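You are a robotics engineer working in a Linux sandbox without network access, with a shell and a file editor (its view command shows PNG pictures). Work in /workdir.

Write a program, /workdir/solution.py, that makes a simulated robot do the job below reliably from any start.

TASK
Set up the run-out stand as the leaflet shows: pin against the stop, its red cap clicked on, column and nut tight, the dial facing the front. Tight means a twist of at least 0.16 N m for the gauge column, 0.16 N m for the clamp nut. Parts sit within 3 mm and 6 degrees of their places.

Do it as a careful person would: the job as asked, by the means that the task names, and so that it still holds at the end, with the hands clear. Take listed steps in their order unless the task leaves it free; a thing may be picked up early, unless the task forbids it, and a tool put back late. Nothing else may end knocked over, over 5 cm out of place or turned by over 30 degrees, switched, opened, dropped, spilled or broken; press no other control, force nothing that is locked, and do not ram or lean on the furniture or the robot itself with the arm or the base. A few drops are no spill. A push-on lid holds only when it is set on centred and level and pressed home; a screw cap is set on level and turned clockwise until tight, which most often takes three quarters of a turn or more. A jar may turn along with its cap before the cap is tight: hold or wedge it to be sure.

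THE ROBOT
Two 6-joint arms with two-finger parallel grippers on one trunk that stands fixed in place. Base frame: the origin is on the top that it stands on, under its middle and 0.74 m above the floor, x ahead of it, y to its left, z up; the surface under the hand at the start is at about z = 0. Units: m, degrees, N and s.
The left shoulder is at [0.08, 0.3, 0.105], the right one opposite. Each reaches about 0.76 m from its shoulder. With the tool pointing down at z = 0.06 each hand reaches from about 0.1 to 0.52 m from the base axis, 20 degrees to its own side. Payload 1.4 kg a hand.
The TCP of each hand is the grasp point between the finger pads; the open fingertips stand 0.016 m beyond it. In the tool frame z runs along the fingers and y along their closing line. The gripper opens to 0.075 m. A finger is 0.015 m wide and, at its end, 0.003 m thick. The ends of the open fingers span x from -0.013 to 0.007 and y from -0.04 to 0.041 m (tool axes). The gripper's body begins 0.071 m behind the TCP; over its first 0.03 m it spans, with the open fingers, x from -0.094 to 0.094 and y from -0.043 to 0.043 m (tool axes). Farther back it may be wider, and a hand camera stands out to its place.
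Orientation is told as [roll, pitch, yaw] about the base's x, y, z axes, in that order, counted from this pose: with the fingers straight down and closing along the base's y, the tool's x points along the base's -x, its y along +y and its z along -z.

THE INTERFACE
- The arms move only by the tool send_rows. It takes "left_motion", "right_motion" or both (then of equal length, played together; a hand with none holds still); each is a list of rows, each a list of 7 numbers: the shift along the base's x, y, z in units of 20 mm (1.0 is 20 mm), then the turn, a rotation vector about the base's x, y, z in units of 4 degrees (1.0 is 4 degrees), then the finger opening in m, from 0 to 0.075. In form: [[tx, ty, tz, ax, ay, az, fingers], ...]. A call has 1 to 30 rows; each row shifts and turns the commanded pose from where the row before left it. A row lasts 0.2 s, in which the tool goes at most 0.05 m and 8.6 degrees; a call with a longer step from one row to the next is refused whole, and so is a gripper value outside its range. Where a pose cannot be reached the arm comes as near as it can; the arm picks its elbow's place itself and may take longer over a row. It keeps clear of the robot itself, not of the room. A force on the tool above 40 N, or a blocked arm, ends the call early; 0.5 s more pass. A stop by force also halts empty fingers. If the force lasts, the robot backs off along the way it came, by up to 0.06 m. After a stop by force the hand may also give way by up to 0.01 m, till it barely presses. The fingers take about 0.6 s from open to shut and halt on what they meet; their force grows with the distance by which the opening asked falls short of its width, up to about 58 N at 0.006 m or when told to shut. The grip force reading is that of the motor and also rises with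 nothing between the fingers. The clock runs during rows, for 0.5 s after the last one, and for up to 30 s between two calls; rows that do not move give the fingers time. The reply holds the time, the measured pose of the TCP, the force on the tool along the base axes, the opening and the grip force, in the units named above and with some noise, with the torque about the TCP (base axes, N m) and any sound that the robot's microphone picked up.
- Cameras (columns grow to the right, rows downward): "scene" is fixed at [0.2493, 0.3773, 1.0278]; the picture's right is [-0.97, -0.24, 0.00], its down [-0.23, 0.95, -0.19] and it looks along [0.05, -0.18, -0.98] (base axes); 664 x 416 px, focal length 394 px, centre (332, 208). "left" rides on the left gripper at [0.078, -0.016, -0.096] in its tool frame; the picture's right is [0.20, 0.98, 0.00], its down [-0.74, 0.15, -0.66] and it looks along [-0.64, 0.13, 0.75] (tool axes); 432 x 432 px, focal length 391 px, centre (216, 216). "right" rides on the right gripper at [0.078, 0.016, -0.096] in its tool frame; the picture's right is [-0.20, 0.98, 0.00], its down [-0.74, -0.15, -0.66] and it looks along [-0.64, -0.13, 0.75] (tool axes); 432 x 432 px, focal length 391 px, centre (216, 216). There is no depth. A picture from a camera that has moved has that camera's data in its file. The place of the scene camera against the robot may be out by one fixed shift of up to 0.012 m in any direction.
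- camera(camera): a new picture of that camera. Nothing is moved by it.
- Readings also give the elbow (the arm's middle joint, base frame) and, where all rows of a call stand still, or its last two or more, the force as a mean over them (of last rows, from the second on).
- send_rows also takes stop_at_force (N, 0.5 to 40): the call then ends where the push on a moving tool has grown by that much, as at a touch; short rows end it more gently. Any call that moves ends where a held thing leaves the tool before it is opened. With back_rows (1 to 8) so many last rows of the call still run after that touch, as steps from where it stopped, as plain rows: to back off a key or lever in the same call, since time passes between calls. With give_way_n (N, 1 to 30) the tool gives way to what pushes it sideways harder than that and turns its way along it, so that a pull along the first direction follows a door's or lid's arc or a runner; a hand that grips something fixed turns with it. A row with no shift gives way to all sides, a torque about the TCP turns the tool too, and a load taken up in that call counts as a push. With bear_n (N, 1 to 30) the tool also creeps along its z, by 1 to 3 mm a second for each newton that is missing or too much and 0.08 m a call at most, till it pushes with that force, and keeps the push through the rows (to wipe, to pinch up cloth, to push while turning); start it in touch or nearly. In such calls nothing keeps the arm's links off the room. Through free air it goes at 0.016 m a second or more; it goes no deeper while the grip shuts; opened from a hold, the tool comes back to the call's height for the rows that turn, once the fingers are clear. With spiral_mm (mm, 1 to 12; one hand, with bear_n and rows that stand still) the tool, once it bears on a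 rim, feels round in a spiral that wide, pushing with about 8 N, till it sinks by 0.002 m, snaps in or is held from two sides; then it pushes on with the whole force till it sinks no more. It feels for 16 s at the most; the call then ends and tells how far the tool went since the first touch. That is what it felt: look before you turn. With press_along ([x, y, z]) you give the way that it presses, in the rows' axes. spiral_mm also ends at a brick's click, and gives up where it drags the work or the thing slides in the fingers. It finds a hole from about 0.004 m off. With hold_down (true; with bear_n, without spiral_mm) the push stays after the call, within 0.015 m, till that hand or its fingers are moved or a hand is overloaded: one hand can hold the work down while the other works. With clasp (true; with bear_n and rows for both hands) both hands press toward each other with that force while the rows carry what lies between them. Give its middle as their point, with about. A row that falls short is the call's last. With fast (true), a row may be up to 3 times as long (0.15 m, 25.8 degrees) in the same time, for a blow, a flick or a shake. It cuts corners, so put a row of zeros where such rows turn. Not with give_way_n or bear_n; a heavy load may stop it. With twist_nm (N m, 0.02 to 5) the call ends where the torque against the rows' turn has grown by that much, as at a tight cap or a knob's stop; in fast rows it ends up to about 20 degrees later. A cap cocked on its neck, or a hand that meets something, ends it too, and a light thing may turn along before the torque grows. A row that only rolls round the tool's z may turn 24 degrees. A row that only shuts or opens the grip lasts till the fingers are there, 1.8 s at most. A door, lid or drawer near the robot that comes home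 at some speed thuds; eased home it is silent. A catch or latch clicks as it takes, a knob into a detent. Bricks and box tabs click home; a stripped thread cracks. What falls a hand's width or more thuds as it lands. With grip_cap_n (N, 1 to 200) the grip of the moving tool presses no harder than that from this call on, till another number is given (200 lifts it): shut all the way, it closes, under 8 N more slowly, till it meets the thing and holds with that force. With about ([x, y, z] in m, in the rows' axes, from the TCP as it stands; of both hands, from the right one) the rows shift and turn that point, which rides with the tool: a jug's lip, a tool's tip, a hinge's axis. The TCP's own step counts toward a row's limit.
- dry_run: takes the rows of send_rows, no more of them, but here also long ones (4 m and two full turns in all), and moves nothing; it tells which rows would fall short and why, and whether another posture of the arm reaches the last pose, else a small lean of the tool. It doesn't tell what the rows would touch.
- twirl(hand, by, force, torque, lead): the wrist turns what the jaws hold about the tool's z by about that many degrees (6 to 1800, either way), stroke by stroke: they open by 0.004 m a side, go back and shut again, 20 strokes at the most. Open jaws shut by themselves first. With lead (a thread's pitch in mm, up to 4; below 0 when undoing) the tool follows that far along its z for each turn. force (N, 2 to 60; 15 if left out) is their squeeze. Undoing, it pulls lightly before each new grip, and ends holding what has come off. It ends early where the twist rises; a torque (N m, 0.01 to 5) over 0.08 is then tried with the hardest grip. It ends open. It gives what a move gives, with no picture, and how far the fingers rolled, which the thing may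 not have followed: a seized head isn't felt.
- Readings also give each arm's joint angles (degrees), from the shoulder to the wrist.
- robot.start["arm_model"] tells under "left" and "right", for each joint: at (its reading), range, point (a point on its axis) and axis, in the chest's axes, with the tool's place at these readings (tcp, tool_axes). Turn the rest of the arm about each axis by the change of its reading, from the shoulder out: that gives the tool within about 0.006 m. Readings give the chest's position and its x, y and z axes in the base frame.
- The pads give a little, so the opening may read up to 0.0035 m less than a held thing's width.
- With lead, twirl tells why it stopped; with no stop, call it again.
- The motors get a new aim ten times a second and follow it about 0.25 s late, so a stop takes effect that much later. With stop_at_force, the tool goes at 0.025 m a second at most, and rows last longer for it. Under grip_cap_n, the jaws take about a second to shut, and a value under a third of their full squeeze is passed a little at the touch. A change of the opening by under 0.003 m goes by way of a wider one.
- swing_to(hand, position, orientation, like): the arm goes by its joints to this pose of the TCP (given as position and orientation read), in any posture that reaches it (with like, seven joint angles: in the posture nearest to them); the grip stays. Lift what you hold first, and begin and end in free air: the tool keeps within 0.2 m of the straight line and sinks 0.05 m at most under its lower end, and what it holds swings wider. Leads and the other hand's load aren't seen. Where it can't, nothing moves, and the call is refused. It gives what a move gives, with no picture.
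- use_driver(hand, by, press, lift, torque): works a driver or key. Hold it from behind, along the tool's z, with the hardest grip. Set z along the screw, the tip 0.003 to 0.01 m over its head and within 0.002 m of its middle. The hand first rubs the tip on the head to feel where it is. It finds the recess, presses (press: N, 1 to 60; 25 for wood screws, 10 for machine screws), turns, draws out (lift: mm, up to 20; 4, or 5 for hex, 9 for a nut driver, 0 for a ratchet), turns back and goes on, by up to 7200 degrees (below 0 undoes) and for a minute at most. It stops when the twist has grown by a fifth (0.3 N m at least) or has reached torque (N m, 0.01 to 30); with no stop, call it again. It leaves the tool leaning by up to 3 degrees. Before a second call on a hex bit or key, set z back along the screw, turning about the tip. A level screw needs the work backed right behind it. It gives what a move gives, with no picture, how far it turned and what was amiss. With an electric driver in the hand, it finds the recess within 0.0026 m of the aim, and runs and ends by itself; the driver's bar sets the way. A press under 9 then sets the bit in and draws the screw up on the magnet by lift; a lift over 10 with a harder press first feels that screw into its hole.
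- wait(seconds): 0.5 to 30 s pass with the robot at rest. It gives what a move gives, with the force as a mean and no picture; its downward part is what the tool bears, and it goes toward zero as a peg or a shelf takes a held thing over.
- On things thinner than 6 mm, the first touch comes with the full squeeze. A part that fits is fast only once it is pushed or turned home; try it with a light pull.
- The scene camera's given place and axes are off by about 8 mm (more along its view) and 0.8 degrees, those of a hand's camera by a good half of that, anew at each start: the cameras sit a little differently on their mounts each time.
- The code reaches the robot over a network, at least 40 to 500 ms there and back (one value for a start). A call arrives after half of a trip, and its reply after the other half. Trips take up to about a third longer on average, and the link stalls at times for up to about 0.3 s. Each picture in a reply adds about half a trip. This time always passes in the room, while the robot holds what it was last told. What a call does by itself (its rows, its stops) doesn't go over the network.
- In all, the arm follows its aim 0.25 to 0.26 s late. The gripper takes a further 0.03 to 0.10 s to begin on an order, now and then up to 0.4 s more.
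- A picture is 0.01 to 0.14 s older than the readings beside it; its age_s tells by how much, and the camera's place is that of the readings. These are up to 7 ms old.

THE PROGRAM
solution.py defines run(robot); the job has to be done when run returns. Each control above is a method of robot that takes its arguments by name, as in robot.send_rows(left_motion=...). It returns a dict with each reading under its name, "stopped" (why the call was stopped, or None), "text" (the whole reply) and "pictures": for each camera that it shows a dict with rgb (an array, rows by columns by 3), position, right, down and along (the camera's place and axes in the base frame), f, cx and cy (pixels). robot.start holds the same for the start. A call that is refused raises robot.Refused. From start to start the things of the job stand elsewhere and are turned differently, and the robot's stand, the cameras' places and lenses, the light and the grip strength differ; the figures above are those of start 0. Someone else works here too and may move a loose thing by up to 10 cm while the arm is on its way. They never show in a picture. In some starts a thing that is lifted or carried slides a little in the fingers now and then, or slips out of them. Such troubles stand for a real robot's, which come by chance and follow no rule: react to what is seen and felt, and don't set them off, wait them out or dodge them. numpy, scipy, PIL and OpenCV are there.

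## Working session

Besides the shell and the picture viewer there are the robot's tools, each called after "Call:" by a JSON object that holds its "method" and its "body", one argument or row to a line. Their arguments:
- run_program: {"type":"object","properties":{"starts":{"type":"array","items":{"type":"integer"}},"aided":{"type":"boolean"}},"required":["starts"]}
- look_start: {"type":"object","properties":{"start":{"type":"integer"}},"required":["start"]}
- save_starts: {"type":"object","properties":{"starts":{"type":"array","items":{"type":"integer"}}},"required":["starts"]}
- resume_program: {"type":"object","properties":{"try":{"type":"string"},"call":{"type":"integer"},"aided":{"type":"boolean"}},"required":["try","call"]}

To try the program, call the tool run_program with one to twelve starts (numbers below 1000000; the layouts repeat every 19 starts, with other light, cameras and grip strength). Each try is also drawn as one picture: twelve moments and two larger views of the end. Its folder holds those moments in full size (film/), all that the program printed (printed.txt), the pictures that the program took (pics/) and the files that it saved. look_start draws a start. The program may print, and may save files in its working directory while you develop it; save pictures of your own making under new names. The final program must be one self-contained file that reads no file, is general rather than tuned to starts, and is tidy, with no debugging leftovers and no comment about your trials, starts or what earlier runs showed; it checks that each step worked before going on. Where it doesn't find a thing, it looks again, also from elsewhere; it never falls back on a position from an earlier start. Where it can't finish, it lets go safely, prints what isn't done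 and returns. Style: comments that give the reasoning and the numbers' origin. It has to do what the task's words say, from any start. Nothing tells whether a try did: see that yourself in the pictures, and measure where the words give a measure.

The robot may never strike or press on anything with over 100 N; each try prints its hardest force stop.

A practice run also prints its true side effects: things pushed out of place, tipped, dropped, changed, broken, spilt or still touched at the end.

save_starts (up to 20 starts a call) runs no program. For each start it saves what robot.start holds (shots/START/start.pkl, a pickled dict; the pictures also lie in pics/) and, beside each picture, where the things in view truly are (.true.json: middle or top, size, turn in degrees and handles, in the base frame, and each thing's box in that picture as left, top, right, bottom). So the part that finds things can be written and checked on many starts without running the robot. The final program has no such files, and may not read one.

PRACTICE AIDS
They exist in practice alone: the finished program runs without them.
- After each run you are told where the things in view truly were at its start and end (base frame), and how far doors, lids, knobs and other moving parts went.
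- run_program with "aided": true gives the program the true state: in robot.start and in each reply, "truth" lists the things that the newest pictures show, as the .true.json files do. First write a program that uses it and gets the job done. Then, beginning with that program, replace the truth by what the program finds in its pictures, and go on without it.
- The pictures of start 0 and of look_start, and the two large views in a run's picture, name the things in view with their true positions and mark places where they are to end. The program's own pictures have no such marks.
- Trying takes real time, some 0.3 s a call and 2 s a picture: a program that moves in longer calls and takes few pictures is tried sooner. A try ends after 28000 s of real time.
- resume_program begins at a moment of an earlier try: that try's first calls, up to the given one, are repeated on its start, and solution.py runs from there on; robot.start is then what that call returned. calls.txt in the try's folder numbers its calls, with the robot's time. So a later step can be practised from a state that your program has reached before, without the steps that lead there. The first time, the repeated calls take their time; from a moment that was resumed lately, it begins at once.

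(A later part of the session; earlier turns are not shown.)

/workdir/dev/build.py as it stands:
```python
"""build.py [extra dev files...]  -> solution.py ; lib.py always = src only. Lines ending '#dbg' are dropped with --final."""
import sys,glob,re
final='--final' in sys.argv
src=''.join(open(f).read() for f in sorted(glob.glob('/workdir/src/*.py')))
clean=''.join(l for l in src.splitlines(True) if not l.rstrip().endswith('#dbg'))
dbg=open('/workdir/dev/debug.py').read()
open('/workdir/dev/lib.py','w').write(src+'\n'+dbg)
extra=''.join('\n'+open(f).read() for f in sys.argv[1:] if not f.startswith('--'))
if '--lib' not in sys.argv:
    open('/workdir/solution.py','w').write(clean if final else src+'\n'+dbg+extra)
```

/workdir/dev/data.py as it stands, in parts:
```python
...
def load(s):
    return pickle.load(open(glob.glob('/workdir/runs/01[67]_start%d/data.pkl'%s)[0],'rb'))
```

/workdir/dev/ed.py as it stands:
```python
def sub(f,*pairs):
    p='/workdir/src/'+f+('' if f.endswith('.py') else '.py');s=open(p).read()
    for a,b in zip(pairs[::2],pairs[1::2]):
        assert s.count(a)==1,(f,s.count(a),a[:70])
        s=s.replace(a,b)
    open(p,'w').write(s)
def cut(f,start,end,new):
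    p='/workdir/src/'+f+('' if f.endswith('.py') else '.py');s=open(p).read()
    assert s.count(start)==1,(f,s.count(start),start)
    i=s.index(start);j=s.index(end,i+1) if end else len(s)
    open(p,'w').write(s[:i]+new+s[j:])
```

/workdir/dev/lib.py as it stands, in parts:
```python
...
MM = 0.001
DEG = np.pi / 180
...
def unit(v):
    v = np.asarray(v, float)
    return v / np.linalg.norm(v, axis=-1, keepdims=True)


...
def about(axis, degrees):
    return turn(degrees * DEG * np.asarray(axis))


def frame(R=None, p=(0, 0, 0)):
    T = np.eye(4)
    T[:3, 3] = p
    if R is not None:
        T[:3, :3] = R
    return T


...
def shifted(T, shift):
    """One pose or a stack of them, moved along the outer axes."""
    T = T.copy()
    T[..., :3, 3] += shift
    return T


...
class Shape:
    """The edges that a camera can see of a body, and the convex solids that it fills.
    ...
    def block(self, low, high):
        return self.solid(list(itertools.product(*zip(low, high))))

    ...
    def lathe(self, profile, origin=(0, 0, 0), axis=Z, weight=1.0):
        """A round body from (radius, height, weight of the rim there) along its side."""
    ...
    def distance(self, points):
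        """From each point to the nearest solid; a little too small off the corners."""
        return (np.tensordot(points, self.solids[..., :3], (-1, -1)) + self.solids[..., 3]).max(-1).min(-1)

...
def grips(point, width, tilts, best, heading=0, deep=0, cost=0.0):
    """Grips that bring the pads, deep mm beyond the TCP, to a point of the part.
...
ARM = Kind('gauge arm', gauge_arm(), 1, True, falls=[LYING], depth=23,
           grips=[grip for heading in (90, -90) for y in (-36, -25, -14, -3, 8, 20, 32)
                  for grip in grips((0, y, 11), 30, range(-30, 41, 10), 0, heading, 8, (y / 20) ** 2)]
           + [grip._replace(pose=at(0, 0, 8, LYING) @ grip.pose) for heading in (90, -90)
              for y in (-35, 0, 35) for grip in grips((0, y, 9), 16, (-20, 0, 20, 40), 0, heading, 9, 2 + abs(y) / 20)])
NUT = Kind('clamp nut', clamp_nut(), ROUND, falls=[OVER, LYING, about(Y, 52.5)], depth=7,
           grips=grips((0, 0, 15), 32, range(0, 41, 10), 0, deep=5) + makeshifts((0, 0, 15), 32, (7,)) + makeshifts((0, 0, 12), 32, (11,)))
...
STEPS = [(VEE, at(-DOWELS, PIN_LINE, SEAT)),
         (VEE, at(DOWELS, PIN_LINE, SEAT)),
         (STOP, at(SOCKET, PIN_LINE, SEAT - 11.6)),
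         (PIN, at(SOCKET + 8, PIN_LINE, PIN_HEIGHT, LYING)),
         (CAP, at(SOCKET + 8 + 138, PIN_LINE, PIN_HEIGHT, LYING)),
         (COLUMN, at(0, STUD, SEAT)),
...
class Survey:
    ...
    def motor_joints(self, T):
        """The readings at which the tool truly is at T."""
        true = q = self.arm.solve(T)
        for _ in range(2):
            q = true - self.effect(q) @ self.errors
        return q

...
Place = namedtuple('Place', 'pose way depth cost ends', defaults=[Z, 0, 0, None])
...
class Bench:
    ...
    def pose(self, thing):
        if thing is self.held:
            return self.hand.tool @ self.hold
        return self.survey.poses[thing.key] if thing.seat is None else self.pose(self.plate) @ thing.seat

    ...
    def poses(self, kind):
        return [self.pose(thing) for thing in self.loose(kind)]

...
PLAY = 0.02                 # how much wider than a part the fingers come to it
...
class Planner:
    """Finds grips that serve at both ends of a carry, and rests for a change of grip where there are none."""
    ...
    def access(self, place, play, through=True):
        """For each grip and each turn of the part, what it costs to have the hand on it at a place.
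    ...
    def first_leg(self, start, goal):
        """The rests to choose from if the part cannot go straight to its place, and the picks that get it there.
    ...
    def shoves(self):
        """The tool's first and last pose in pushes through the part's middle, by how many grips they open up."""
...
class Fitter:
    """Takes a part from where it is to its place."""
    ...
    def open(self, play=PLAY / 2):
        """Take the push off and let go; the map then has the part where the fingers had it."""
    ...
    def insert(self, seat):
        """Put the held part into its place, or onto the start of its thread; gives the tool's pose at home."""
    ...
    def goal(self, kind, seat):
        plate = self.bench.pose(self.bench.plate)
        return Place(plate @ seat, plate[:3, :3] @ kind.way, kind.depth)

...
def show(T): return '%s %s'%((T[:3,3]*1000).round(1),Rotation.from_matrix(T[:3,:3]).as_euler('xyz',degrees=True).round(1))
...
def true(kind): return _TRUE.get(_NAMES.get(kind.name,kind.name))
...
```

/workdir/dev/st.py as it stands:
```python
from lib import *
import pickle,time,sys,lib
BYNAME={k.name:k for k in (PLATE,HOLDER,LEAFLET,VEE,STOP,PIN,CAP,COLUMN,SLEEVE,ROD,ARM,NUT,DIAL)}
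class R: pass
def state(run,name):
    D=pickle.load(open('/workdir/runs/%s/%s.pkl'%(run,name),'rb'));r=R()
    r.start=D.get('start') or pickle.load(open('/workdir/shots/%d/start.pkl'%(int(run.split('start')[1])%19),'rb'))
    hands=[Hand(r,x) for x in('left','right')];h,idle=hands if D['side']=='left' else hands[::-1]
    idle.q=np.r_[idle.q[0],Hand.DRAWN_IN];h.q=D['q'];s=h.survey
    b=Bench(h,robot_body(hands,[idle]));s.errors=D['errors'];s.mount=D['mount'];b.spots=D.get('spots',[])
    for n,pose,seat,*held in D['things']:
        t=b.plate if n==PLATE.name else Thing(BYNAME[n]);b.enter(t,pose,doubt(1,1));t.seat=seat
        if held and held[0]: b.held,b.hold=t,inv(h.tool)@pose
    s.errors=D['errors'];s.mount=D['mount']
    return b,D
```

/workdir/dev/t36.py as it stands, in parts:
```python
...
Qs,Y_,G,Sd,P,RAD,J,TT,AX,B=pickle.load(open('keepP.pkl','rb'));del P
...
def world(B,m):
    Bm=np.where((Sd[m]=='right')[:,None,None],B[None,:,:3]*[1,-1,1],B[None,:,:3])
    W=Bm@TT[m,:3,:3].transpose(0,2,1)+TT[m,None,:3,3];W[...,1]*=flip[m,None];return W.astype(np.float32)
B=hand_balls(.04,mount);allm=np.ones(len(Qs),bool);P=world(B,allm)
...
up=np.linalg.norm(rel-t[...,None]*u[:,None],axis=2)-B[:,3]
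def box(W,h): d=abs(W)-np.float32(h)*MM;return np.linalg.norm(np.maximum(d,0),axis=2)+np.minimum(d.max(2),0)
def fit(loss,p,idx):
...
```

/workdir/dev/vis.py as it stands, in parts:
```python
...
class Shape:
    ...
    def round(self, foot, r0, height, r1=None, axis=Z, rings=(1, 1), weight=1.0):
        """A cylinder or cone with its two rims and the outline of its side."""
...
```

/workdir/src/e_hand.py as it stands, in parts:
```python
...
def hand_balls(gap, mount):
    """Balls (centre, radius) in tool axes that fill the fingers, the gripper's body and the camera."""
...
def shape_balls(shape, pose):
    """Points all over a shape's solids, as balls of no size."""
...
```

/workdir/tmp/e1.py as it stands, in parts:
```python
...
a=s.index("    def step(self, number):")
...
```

```bash
cd /workdir; cat > dev/t24.py <<'E'
from st import *
lib.log=print
for run,name in (a.split('/') for a in sys.argv[2:]):
    b,D=state(run,name);kind=BYNAME[sys.argv[1]];thing=[t for t in b.things if t.kind is kind and t.seat is None][0];F=Fitter(b)
    print('==',run,show(b.pose(thing)),'plate',show(b.pose(b.plate)))
    t=time.time();pl=Planner(b,thing,kind.grips)
    rests,picks=pl.first_leg(Place(b.pose(thing)),F.goal(kind,dict(STEPS)[kind]));print(len(picks),'%.0fs'%(time.time()-t))
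    for g,turn_,play in picks[:2]: print('  pick',show(g.pose),(b.survey.motor_joints(b.pose(thing)@turn_@g.pose)/DEG).round())
    if not picks or kind is ARM:
        t=time.time();S=pl.shoves();print(len(S),'%.0fs'%(time.time()-t))
        for f,l in S[:4]: print('  shove',show(f),((l-f)[:3,3]*1e3).round())
E
cd tmp; time python ../dev/t24.py 'gauge arm' 025_start7/state_08_0 025_start2/state_08_0 025_start11/state_08_0 025_start18/state_08_0 024_start1/state_08_0;  python ../dev/t24.py 'red cap' 025_start8/state_04_0
```

```text
== 025_start7 [ 65.  141.4   0. ] [  0.1  -0.  162.6] plate [361.  121.1   0.6] [   0.1   -0.3 -147.9]
 plan gauge arm direct inf
0 0s
33 4s
  shove [ 36.4 150.4  19.4] [180.    0.    1.9] [ 87. -27.   0.]
  shove [ 36.4 150.4  19.4] [180.    0.    1.9] [ 58. -18.   0.]
  shove [ 36.4 150.4  19.4] [-180.     0.  -178.1] [ 87. -27.   0.]
  shove [ 36.4 150.4  19.4] [180.    0.  151.9] [ 87. -27.   0.]
== 025_start2 [125.6 179.    0.1] [  0.1   0.1 127.7] plate [317.6 170.7   0.6] [  -0.3   -0.4 -111.7]
 plan gauge arm direct 8.6
2 2s
  pick [ -0.  -38.7  18.5] [-180.   20.  -90.] [-39. -26. 134.  76.  19. 107.]
  pick [ -0.  -38.7  18.5] [-180.   20.  -90.] [-39. -26. 134.  76.  19. 107.]
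25 3s
  shove [ 71.8 137.4  19.4] [180.    0.  148.4] [48. 37.  0.]
  shove [ 71.8 137.4  19.4] [180.    0.  148.4] [28. 22.  0.]
  shove [179.4 220.6  19.4] [-180.     0.  -151.6] [-72. -56.   0.]
  shove [179.4 220.6  19.4] [180.    0.  178.4] [-72. -56.   0.]
== 025_start11 [ 70.1 132.6   0.1] [ -0.1   0.2 167. ] plate [291.  203.3   0.8] [  -0.2   -0.2 -110.6]
 plan gauge arm direct inf
0 0s
29 3s
  shove [ 40.8 139.4  19.4] [180.    0.    3.4] [ 89. -20.   0.]
  shove [ 40.8 139.4  19.4] [180.    0.    3.4] [ 59. -14.   0.]
  shove [ 40.8 139.4  19.4] [-180.     0.   123.4] [ 89. -20.   0.]
  shove [ 40.8 139.4  19.4] [180.    0.  153.4] [ 89. -20.   0.]
== 025_start18 [109.1 192.1   0. ] [  0.1  -0.2 153.4] plate [337.6 182.2   0.3] [   0.    -0.3 -155.2]
 plan gauge arm direct inf
0 0s
2 5s
  shove [ 78.7 131.3  19.4] [-180.     0.   144.5] [16. 32.  0.]
  shove [ 78.7 131.3  19.4] [180.    0.  174.5] [16. 32.  0.]
== 024_start1 [ 16.  122.1   0.1] [  0.5  -0.5 100.6] plate [286.5 233.7   1. ] [  -0.1   -0.4 -131.7]
 plan gauge arm direct 1.7
40 0s
  pick [ 0.  8. 19.] [-180.    0.  -90.] [-116.   -8.  122.   62.    3.   49.]
  pick [ 0. 20. 19.] [-180.    0.  -90.] [-119.   -6.  121.   61.    3.   47.]
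56 6s
  shove [ 82.9 134.6  19.4] [180.    0.  136.2] [-35.  -7.   0.]
  shove [ 82.9 134.6  19.4] [-180.     0.   166.2] [-35.  -7.   0.]
  shove [-50.8 109.5  19.4] [180.    0.  -13.8] [35.  7.  0.]
  shove [-49.4 115.   18.1] [155.    0.  -13.8] [35.  7.  0.]
== 025_start8 [222.3 241.   59.4] [  32.1   89.6 -131.7] plate [293.4 226.6   0.3] [   0.1   -0.4 -163.8]
 plan red cap direct 4.4
40 0s
  pick [ 7.8  0.  15.5] [180. -60. 180.] [-19. -53. 137.  66.  -5. -39.]
  pick [ 7.8  0.  15.5] [180. -60. 180.] [-36. -39. 130.  71. -22. -50.]
real	0m24.113s
user	0m23.838s
sys	0m0.155s
```

```bash
cd /workdir; grep -h "gauge arm" shots/*/pics/*scene*.true.json 2>/dev/null | head -2; python - <<'E'
import json,glob
for n in range(19):
    for f in glob.glob('shots/%d/pics/*scene*true.json'%n):
        L=json.load(open(f));L=L['things'] if isinstance(L,dict) else L
        print(n,[(t['name'][:9],[round(c*1000) for c in t['centre'][:2]],t['yaw']) for t in L if t['centre'][0]<0.2 and t['name']!='worn wheel' and abs(t['centre'][1])<.5])
E
```

```text
{"time_s": 0.0, "things": [{"name": "stand base", "centre": [0.325, 0.173, 0.016], "size": [0.208, 0.132, 0.031], "yaw": -108.0, "tilt": 0, "foot_top_z": [0.0, 0.031], "box": [284, 154, 358, 247]}, {"name": "vee block", "centre": [0.261, 0.344, 0.02], "size": [0.026, 0.044, 0.04], "yaw": -147.0, "tilt": 0, "foot_top_z": [0.0, 0.04], "box": [315, 259, 331, 280]}, {"name": "vee block", "centre": [0.321, 0.44, 0.02], "size": [0.026, 0.044, 0.04], "yaw": -16.0, "tilt": 0, "foot_top_z": [0.0, 0.04], "box": [280, 291, 299, 312]}, {"name": "end stop", "centre": [0.414, 0.373, 0.031], "size": [0.016, 0.016, 0.062], "yaw": -122.0, "tilt": 0, "foot_top_z": [0.0, 0.062], "box": [255, 260, 267, 271]}, {"name": "stepped test pin", "centre": [0.549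, 0.313, 0.083], "size": [0.012, 0.012, 0.15], "yaw": -104.0, "tilt": 0, "foot_top_z": [0.008, 0.158], "box": [199, 219, 218, 231]}, {"name": "guide rod", "centre": [0.562, 0.365, 0.065], "size": [0.01, 0.01, 0.094], "yaw": -104.0, "tilt": 0, "foot_top_z": [0.018, 0.112], "box": [193, 242, 206, 249]}, {"name": "height sleeve", "centre": [0.261, -0.055, 0.025], "size": [0.024, 0.024, 0.051], "yaw": -171.0, "tilt": 0, "foot_top_z": [0.0, 0.051], "box": [355, 117, 366, 133]}, {"name": "gauge arm", "centre": [0.106, 0.077, 0.008], "size": [0.03, 0.108, 0.016], "yaw": 132.0, "tilt": 0, "foot_top_z": [0.0, 0.016], "box": [384, 172, 426, 201]}, {"name": "dial gauge", "centre": [0.578, 0.433, 0.061], "size": [0.056, 0.02, 0.109], "yaw": -92.0, "tilt": 0, "foot_top_z": [0.006, 0.115], "box": [174, 259, 193, 284]}, {"name": "turning cap", "centre": [0.144, 0.002, 0.009], "size": [0.036, 0.036, 0.017], "yaw": -136.0, "tilt": 0, "foot_top_z": [0.0, 0.017], "box": [390, 150, 404, 164]}, {"name": "gauge column", "centre": [0.226, 0.0, 0.045], "size": [0.028, 0.028, 0.09], "yaw": -128.0, "tilt": 0, "foot_top_z": [0.0, 0.09], "box": [362, 136, 374, 155]}, {"name": "clamp nut", "centre": [0.182, 0.055, 0.01], "size": [0.032, 0.032, 0.02], "yaw": -149.0, "tilt": 0, "foot_top_z": [0.0, 0.02], "box": [373, 165, 385, 178]}, {"name": "gauge holder", "centre": [0.564, 0.373, 0.023], "size": [0.176, 0.054, 0.046], "yaw": -104.0, "tilt": 0, "foot_top_z": [0.0, 0.046], "box": [184, 221, 229, 287]}, {"name": "marker pen", "centre": [0.262, -0.346, 0.009], "size": [0.135, 0.02, 0.018], "yaw": -165.0, "tilt": 0, "foot_top_z": [0.0, 0.018], "box": [360, 32, 407, 39]}, {"name": "leaflet", "centre": [0.607, 0.029, 0.133], "size": [0.42, 0.193, 0.265], "yaw": -135.0, "tilt": 0, "foot_top_z": [0.0, 0.265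], "box": [98, 13, 314, 193]}]}
{"time_s": 0.0, "things": [{"name": "stand base", "centre": [0.304, 0.226, 0.016], "size": [0.208, 0.132, 0.031], "yaw": -132.0, "tilt": 0, "foot_top_z": [0.0, 0.031], "box": [266, 197, 392, 296]}, {"name": "vee block", "centre": [0.438, 0.302, 0.02], "size": [0.026, 0.044, 0.04], "yaw": -143.0, "tilt": 0, "foot_top_z": [0.0, 0.04], "box": [237, 230, 256, 259]}, {"name": "vee block", "centre": [0.29, 0.451, 0.02], "size": [0.026, 0.044, 0.04], "yaw": -84.0, "tilt": 0, "foot_top_z": [0.0, 0.04], "box": [256, 343, 287, 368]}, {"name": "end stop", "centre": [0.417, 0.392, 0.031], "size": [0.016, 0.016, 0.062], "yaw": -128.0, "tilt": 0, "foot_top_z": [0.0, 0.062], "box": [220, 281, 237, 299]}, {"name": "stepped test pin", "centre": [0.523, 0.309, 0.083], "size": [0.012, 0.012, 0.15], "yaw": -135.0, "tilt": 0, "foot_top_z": [0.008, 0.158], "box": [187, 199, 207, 225]}, {"name": "guide rod", "centre": [0.561, 0.347, 0.065], "size": [0.01, 0.01, 0.094], "yaw": -135.0, "tilt": 0, "foot_top_z": [0.018, 0.112], "box": [162, 215, 178, 232]}, {"name": "height sleeve", "centre": [0.241, -0.025, 0.025], "size": [0.024, 0.024, 0.051], "yaw": -153.0, "tilt": 0, "foot_top_z": [0.0, 0.051], "box": [411, 142, 427, 164]}, {"name": "gauge arm", "centre": [0.031, 0.122, 0.008], "size": [0.03, 0.108, 0.016], "yaw": 100.0, "tilt": 0, "foot_top_z": [0.0, 0.016], "box": [452, 253, 514, 288]}, {"name": "dial gauge", "centre": [0.611, 0.396, 0.061], "size": [0.056, 0.02, 0.109], "yaw": -123.0, "tilt": 0, "foot_top_z": [0.006, 0.115], "box": [114, 221, 149, 246]}, {"name": "turning cap", "centre": [0.116, 0.044, 0.009], "size": [0.036, 0.036, 0.017], "yaw": -108.0, "tilt": 0, "foot_top_z": [0.0, 0.017], "box": [450, 205, 469, 224]}, {"name": "gauge column", "centre":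 [0.311, 0.04, 0.045], "size": [0.028, 0.028, 0.09], "yaw": -113.0, "tilt": 0, "foot_top_z": [0.0, 0.09], "box": [365, 147, 379, 175]}, {"name": "clamp nut", "centre": [0.164, 0.109, 0.01], "size": [0.032, 0.032, 0.02], "yaw": -122.0, "tilt": 0, "foot_top_z": [0.0, 0.02], "box": [414, 221, 431, 238]}, {"name": "marker pen", "centre": [0.262, -0.346, 0.009], "size": [0.135, 0.02, 0.018], "yaw": -165.0, "tilt": 0, "foot_top_z": [0.0, 0.018], "box": [445, 24, 509, 45]}, {"name": "leaflet", "centre": [0.509, -0.039, 0.133], "size": [0.42, 0.193, 0.265], "yaw": -130.0, "tilt": 0, "foot_top_z": [0.0, 0.265], "box": [169, 0, 417, 166]}]}
0 [('gauge arm', [106, 77], 132.0), ('turning c', [144, 2], -136.0), ('clamp nut', [182, 55], -149.0)]
1 [('gauge arm', [31, 122], 100.0), ('turning c', [116, 44], -108.0), ('clamp nut', [164, 109], -122.0)]
2 [('height sl', [114, 53], -108.0), ('gauge arm', [128, 182], 127.0), ('turning c', [53, 107], -169.0), ('clamp nut', [159, 108], -159.0)]
3 [('gauge arm', [74, 136], 105.0)]
4 [('gauge arm', [100, 95], 161.0), ('turning c', [137, -24], -145.0)]
5 [('gauge arm', [90, 109], 121.0), ('turning c', [171, -33], -168.0), ('clamp nut', [191, 64], -167.0)]
6 [('gauge arm', [59, 104], 109.0), ('turning c', [121, 0], -148.0), ('clamp nut', [137, 190], -135.0)]
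7 [('gauge arm', [59, 143], 163.0), ('turning c', [131, -74], -110.0)]
8 [('height sl', [141, -58], -101.0), ('gauge arm', [75, 106], 146.0), ('clamp nut', [178, 71], -134.0)]
9 [('height sl', [193, -42], -126.0), ('gauge arm', [84, 164], 143.0), ('turning c', [166, 17], -125.0), ('clamp nut', [149, 91], -144.0)]
10 [('vee block', [178, -145], -2.0), ('vee block', [112, -169], 55.0), ('end stop', [145, 42], -72.0)]
11 [('height sl', [122, -49], -128.0), ('gauge arm', [81, 135], 167.0), ('turning c', [114, 38], -119.0), ('clamp nut', [190, 62], -116.0)]
12 [('height sl', [154, 24], -132.0), ('gauge arm', [108, 181], 170.0), ('turning c', [101, 6], -125.0)]
13 [('gauge arm', [115, 167], 136.0), ('turning c', [198, 64], -150.0), ('clamp nut', [132, 108], -132.0)]
14 [('vee block', [168, -80], 75.0), ('end stop', [30, -104], -36.0), ('guide rod', [194, 47], -51.0), ('dial gaug', [150, 102], -39.0), ('gauge hol', [189, 53], -51.0)]
15 [('vee block', [163, -124], 76.0), ('end stop', [49, -94], -35.0), ('guide rod', [194, 40], -45.0), ('dial gaug', [144, 90], -33.0), ('gauge hol', [188, 46], -45.0)]
16 [('height sl', [117, -33], -138.0), ('gauge arm', [75, 140], 140.0), ('turning c', [145, 44], -137.0)]
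17 [('height sl', [103, -17], -125.0), ('gauge arm', [146, 159], 157.0)]
18 [('height sl', [84, 26], -171.0), ('gauge arm', [113, 188], 152.0), ('turning c', [135, -11], -127.0), ('clamp nut', [131, 111], -151.0)]
```

```bash
cd /workdir; python - <<'E'
import sys; sys.path.insert(0,'dev')
from ed import *
sub('b_parts','''                  for grip in grips((0, y, 11), 30, range(-30, 41, 10), 0, heading, 8, (y / 20) ** 2)]
''','''                  for grip in grips((0, y, 11), 30, range(-30, 41, 10), 0, heading, 8, (y / 20) ** 2)]
           + [grip for heading in (90, -90) for y in (-46, 46) for grip in grips((0, y, 12), 30, range(-50, 51, 10), 0, heading, 10, 6)]
''')
E
python dev/build.py --lib; cat > dev/t39.py <<'E'
from st import *
lib.log=lambda *a:0
b,D=state('025_start18','state_08_0');kind=ARM;thing=[t for t in b.things if t.kind is kind][0];F=Fitter(b)
b.things=[t for t in b.things if t.kind is not NUT]
goal=F.goal(kind,dict(STEPS)[kind]);rng=np.random.default_rng(int(sys.argv[1]))
foot=Shape().block((22,199,0),(98,401,22)).lathe([(55,0,0),(55,60,0)])
cases=[(31,122,100),(128,182,127),(74,136,105),(100,95,161),(59,143,163),(75,106,146),(84,164,143),(81,135,167),(108,181,170),(115,167,136),(75,140,140),(113,188,152)] if sys.argv[1]=='0' else []
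while len(cases)<int(sys.argv[2]):
    c=(rng.uniform(20,150),rng.uniform(90,230),rng.uniform(95,175));pose=frame(about(Z,c[2]),[c[0]*MM,c[1]*MM,0])
    if foot.distance(shape_balls(kind.shape,pose)[:,:3]).min()>0.002: cases.append(c)
for c in cases:
    pose=frame(about(Z,c[2]),[c[0]*MM,c[1]*MM,0]);out=[]
    for k in range(5):
        b.survey.poses[thing.key]=pose;pl=Planner(b,thing,kind.grips)
        least=np.array([pl.access(Place(pose),p)+3*(p<PLAY) for p in(PLAY,.35*PLAY)]).min((0,2))
        if least.min()<np.inf:
            g=(least+pl.liking).argmin();out.append('PICK n=%d cost %.1f %s'%(np.isfinite(least).sum(),least[g],show(kind.grips[g].pose)));break
        S=pl.shoves()
        if not S: out.append('STUCK');break
        d=(S[0][1]-S[0][0])[:3,3];d=d-0.011*unit(d);out.append('shove %s'%(d[:2]/MM).round());pose=shifted(pose,d)
    print(np.round(c),*out,flush=True)
E
cd tmp; (time python ../dev/t39.py 0 30) > a.txt 2>&1 & python ../dev/t39.py 1 40; wait; cat a.txt
```

```text
[143. 134. 129.] PICK n=76 cost 1.5 [ 0. -3. 19.] [-180.    0.  -90.]
[128. 147. 139.] PICK n=77 cost 1.4 [ 0. -3. 19.] [-180.    0.  -90.]
[ 79. 109. 127.] PICK n=51 cost 2.1 [-0.  -4.4 18.9] [-180.   10.  -90.]
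[ 46. 127. 155.] shove [80.  7.] PICK n=71 cost 1.3 [ 0. -3. 19.] [-180.    0.  -90.]
[145. 191. 138.] PICK n=53 cost 1.6 [ 0. -3. 19.] [180.   0.  90.]
[ 56. 112. 173.] shove [ 79. -10.] PICK n=63 cost 1.3 [ 0. -3. 19.] [-180.    0.  -90.]
[ 87. 106. 145.] PICK n=31 cost 1.6 [  0. -14.  19.] [-180.    0.  -90.]
[121. 176. 168.] PICK n=9 cost 2.0 [ 0.  10.7 18.5] [-180.  -20.  -90.]
[ 97. 126. 162.] PICK n=11 cost 1.3 [ 0. -3. 19.] [-180.    0.  -90.]
[122. 117. 159.] PICK n=51 cost 1.3 [ 0. -3. 19.] [-180.    0.  -90.]
[ 45. 101. 163.] shove [ 77. -23.] PICK n=46 cost 2.0 [-0.  -4.4 18.9] [-180.   10.  -90.]
[145. 111. 134.] PICK n=79 cost 1.5 [ 0. -3. 19.] [-180.    0.  -90.]
[136. 149. 142.] PICK n=89 cost 1.4 [ 0. -3. 19.] [-180.    0.  -90.]
[127. 214. 148.] PICK n=3 cost 3.9 [  0.  -51.   20.7] [180. -30.  90.]
[128.  99. 161.] PICK n=60 cost 1.3 [ 0. -3. 19.] [-180.    0.  -90.]
[ 41. 143. 120.] PICK n=8 cost 3.4 [-0.   6.6 18.9] [-180.   10.  -90.]
[110. 115. 127.] PICK n=69 cost 1.4 [ 0. -3. 19.] [-180.    0.  -90.]
[ 21. 127. 129.] PICK n=3 cost 3.0 [ -0.  -26.4  18.9] [-180.   10.  -90.]
[114. 182. 129.] PICK n=21 cost 2.5 [  0.  -26.4  18.9] [180. -10.  90.]
[133. 178. 160.] PICK n=24 cost 1.3 [ 0. 20. 19.] [-180.    0.  -90.]
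[ 64. 166. 111.] PICK n=10 cost 2.4 [ 0.  36.  17.9] [-180.  -30.  -90.]
[149. 124. 116.] PICK n=66 cost 1.6 [ 0. -3. 19.] [180.   0.  90.]
[ 30. 126. 156.] shove [80.  8.] PICK n=34 cost 1.3 [ 0. -3. 19.] [-180.    0.  -90.]
[111. 108. 125.] PICK n=68 cost 1.5 [ 0. -3. 19.] [-180.    0.  -90.]
[ 67. 153. 124.] PICK n=7 cost 3.3 [-0.  18.6 18.9] [-180.   10.  -90.]
[ 34. 118. 118.] PICK n=20 cost 2.8 [-0.  -5.7 18.5] [-180.   20.  -90.]
[ 61. 134. 141.] PICK n=9 cost 2.3 [-0.  -4.4 18.9] [-180.   10.  -90.]
[146. 198. 158.] PICK n=66 cost 1.7 [ 0.  33.4 18.9] [-180.  -10.  -90.]
[119. 174. 168.] PICK n=8 cost 2.0 [ 0.  10.7 18.5] [-180.  -20.  -90.]
[110. 160. 101.] PICK n=19 cost 1.5 [  0. -14.  19.] [180.   0.  90.]
[ 83. 120. 106.] PICK n=75 cost 1.6 [ 0. -3. 19.] [180.   0.  90.]
[120. 164. 107.] PICK n=25 cost 1.5 [  0. -14.  19.] [180.   0.  90.]
[145. 146. 119.] PICK n=74 cost 1.6 [ 0. -3. 19.] [-180.    0.  -90.]
[130. 107. 154.] PICK n=67 cost 1.4 [ 0. -3. 19.] [-180.    0.  -90.]
[ 44. 145. 114.] PICK n=33 cost 1.4 [ 0. 32. 19.] [-180.    0.  -90.]
[129. 145. 173.] PICK n=34 cost 1.3 [ 0.  8. 19.] [-180.    0.  -90.]
[ 70. 161.  96.] PICK n=9 cost 1.7 [ 0.  51.  20.7] [-180.  -30.  -90.]
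[117. 152. 112.] PICK n=48 cost 1.5 [  0. -14.  19.] [180.   0.  90.]
[138.  92. 119.] PICK n=61 cost 1.5 [ 0. -3. 19.] [-180.    0.  -90.]
[150. 127. 163.] PICK n=88 cost 1.3 [ 0. -3. 19.] [-180.    0.  -90.]
[ 31 122 100] PICK n=94 cost 1.7 [ 0. -3. 19.] [180.   0.  90.]
[128 182 127] PICK n=33 cost 1.6 [  0. -14.  19.] [180.   0.  90.]
[ 74 136 105] PICK n=69 cost 2.0 [  0. -14.  19.] [-180.    0.  -90.]
[100  95 161] PICK n=23 cost 2.0 [-0.  -4.4 18.9] [-180.   10.  -90.]
[ 59 143 163] shove [ 77. -23.] PICK n=74 cost 1.3 [ 0. -3. 19.] [-180.    0.  -90.]
[ 75 106 146] PICK n=22 cost 2.0 [-0.  -4.4 18.9] [-180.   10.  -90.]
[ 84 164 143] PICK n=5 cost 3.8 [ 0.  8. 19.] [-180.    0.  -90.]
[ 81 135 167] shove [ 78. -18.] PICK n=85 cost 1.3 [ 0. -3. 19.] [-180.    0.  -90.]
[108 181 170] PICK n=3 cost 3.2 [ 0.  22.7 18.5] [-180.  -20.  -90.]
[115 167 136] PICK n=26 cost 2.4 [ 0. 20. 19.] [-180.    0.  -90.]
[ 75 140 140] PICK n=13 cost 1.3 [  0. -14.  19.] [-180.    0.  -90.]
[113 188 152] PICK n=3 cost 3.7 [ 0. 32. 19.] [-180.    0.  -90.]
[103. 128.  98.] PICK n=82 cost 1.5 [ 0. -3. 19.] [180.   0.  90.]
[131.  95. 153.] PICK n=63 cost 1.4 [ 0. -3. 19.] [-180.    0.  -90.]
[ 59. 149.  97.] PICK n=31 cost 2.9 [ 0.  24.  17.9] [-180.  -30.  -90.]
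[148. 186. 147.] PICK n=76 cost 1.7 [ 0. -3. 19.] [180.   0.  90.]
[109. 144. 106.] PICK n=68 cost 1.7 [ 0. 20. 19.] [-180.    0.  -90.]
[114. 164. 120.] PICK n=19 cost 1.5 [  0. -25.  19.] [180.   0.  90.]
[ 97. 137. 126.] PICK n=39 cost 1.4 [ 0. -3. 19.] [-180.    0.  -90.]
[136. 122. 145.] PICK n=77 cost 1.4 [ 0. -3. 19.] [-180.    0.  -90.]
[ 64. 111. 131.] PICK n=25 cost 2.1 [ -0.  -15.4  18.9] [-180.   10.  -90.]
[124. 122.  99.] PICK n=75 cost 1.5 [ 0. -3. 19.] [180.   0.  90.]
[ 73. 118. 102.] PICK n=74 cost 1.6 [ 0. -3. 19.] [180.   0.  90.]
[ 95. 132. 149.] PICK n=27 cost 1.3 [ 0. -3. 19.] [-180.    0.  -90.]
[143. 154. 156.] PICK n=96 cost 1.4 [ 0. -3. 19.] [-180.    0.  -90.]
[141. 106. 153.] PICK n=72 cost 1.4 [ 0. -3. 19.] [-180.    0.  -90.]
[132. 227. 172.] PICK n=2 cost 8.0 [ 0.  51.  20.7] [-180.  -30.  -90.]
[127. 157. 114.] PICK n=46 cost 1.9 [ 0. -3. 19.] [180.   0.  90.]
[119. 162. 169.] PICK n=12 cost 1.9 [ 0.   9.4 18.9] [-180.  -10.  -90.]
[ 93. 126. 114.] PICK n=74 cost 1.8 [ 0.  8. 19.] [180.   0.  90.]

real	0m14.240s
user	0m13.517s
sys	0m0.281s
```

```bash
cd /workdir; cat > dev/t37.py <<'E'
from t36 import *
W=(P-foot).astype(np.float32);d0=(box(W,[38,105,61])-B[:,3]).min(1)
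for g in (.02,.04,.075):
    m=(mast>.05)&(d0<.035)&(up.min(1)>.045)&(G==g);y=Y_[m]
    for gap in (0.02,0.04,0.075):
        Bg=hand_balls(gap,mount);Wm=world(Bg,m)-np.float32(foot)
        f=lambda p:((box(Wm,p[:3])-Bg[:,3]).min(1))/MM-p[3]
        p,l=fit(lambda p:L(f(p),y),[38,105,61,0],[0,1,2,3,0,1,2]);print(g,gap,p,round(l))
E
cd tmp; time timeout 550 python ../dev/t37.py
```

```text
0.02 0.02 [ 46. 109.  61.   0.] 835
0.02 0.04 [ 44. 103.  59.   0.] 778
0.02 0.075 [38. 91. 61.  0.] 926
0.04 0.02 [ 40. 113.  65.   0.] 861
0.04 0.04 [ 42. 105.  65.   0.] 709
0.04 0.075 [38. 95. 63.  0.] 827
0.075 0.02 [ 40. 109.  61.   0.] 702
0.075 0.04 [ 36. 105.  59.   0.] 618
0.075 0.075 [34. 89. 61.  0.] 759
real	0m11.699s
user	0m9.689s
sys	0m1.908s
```

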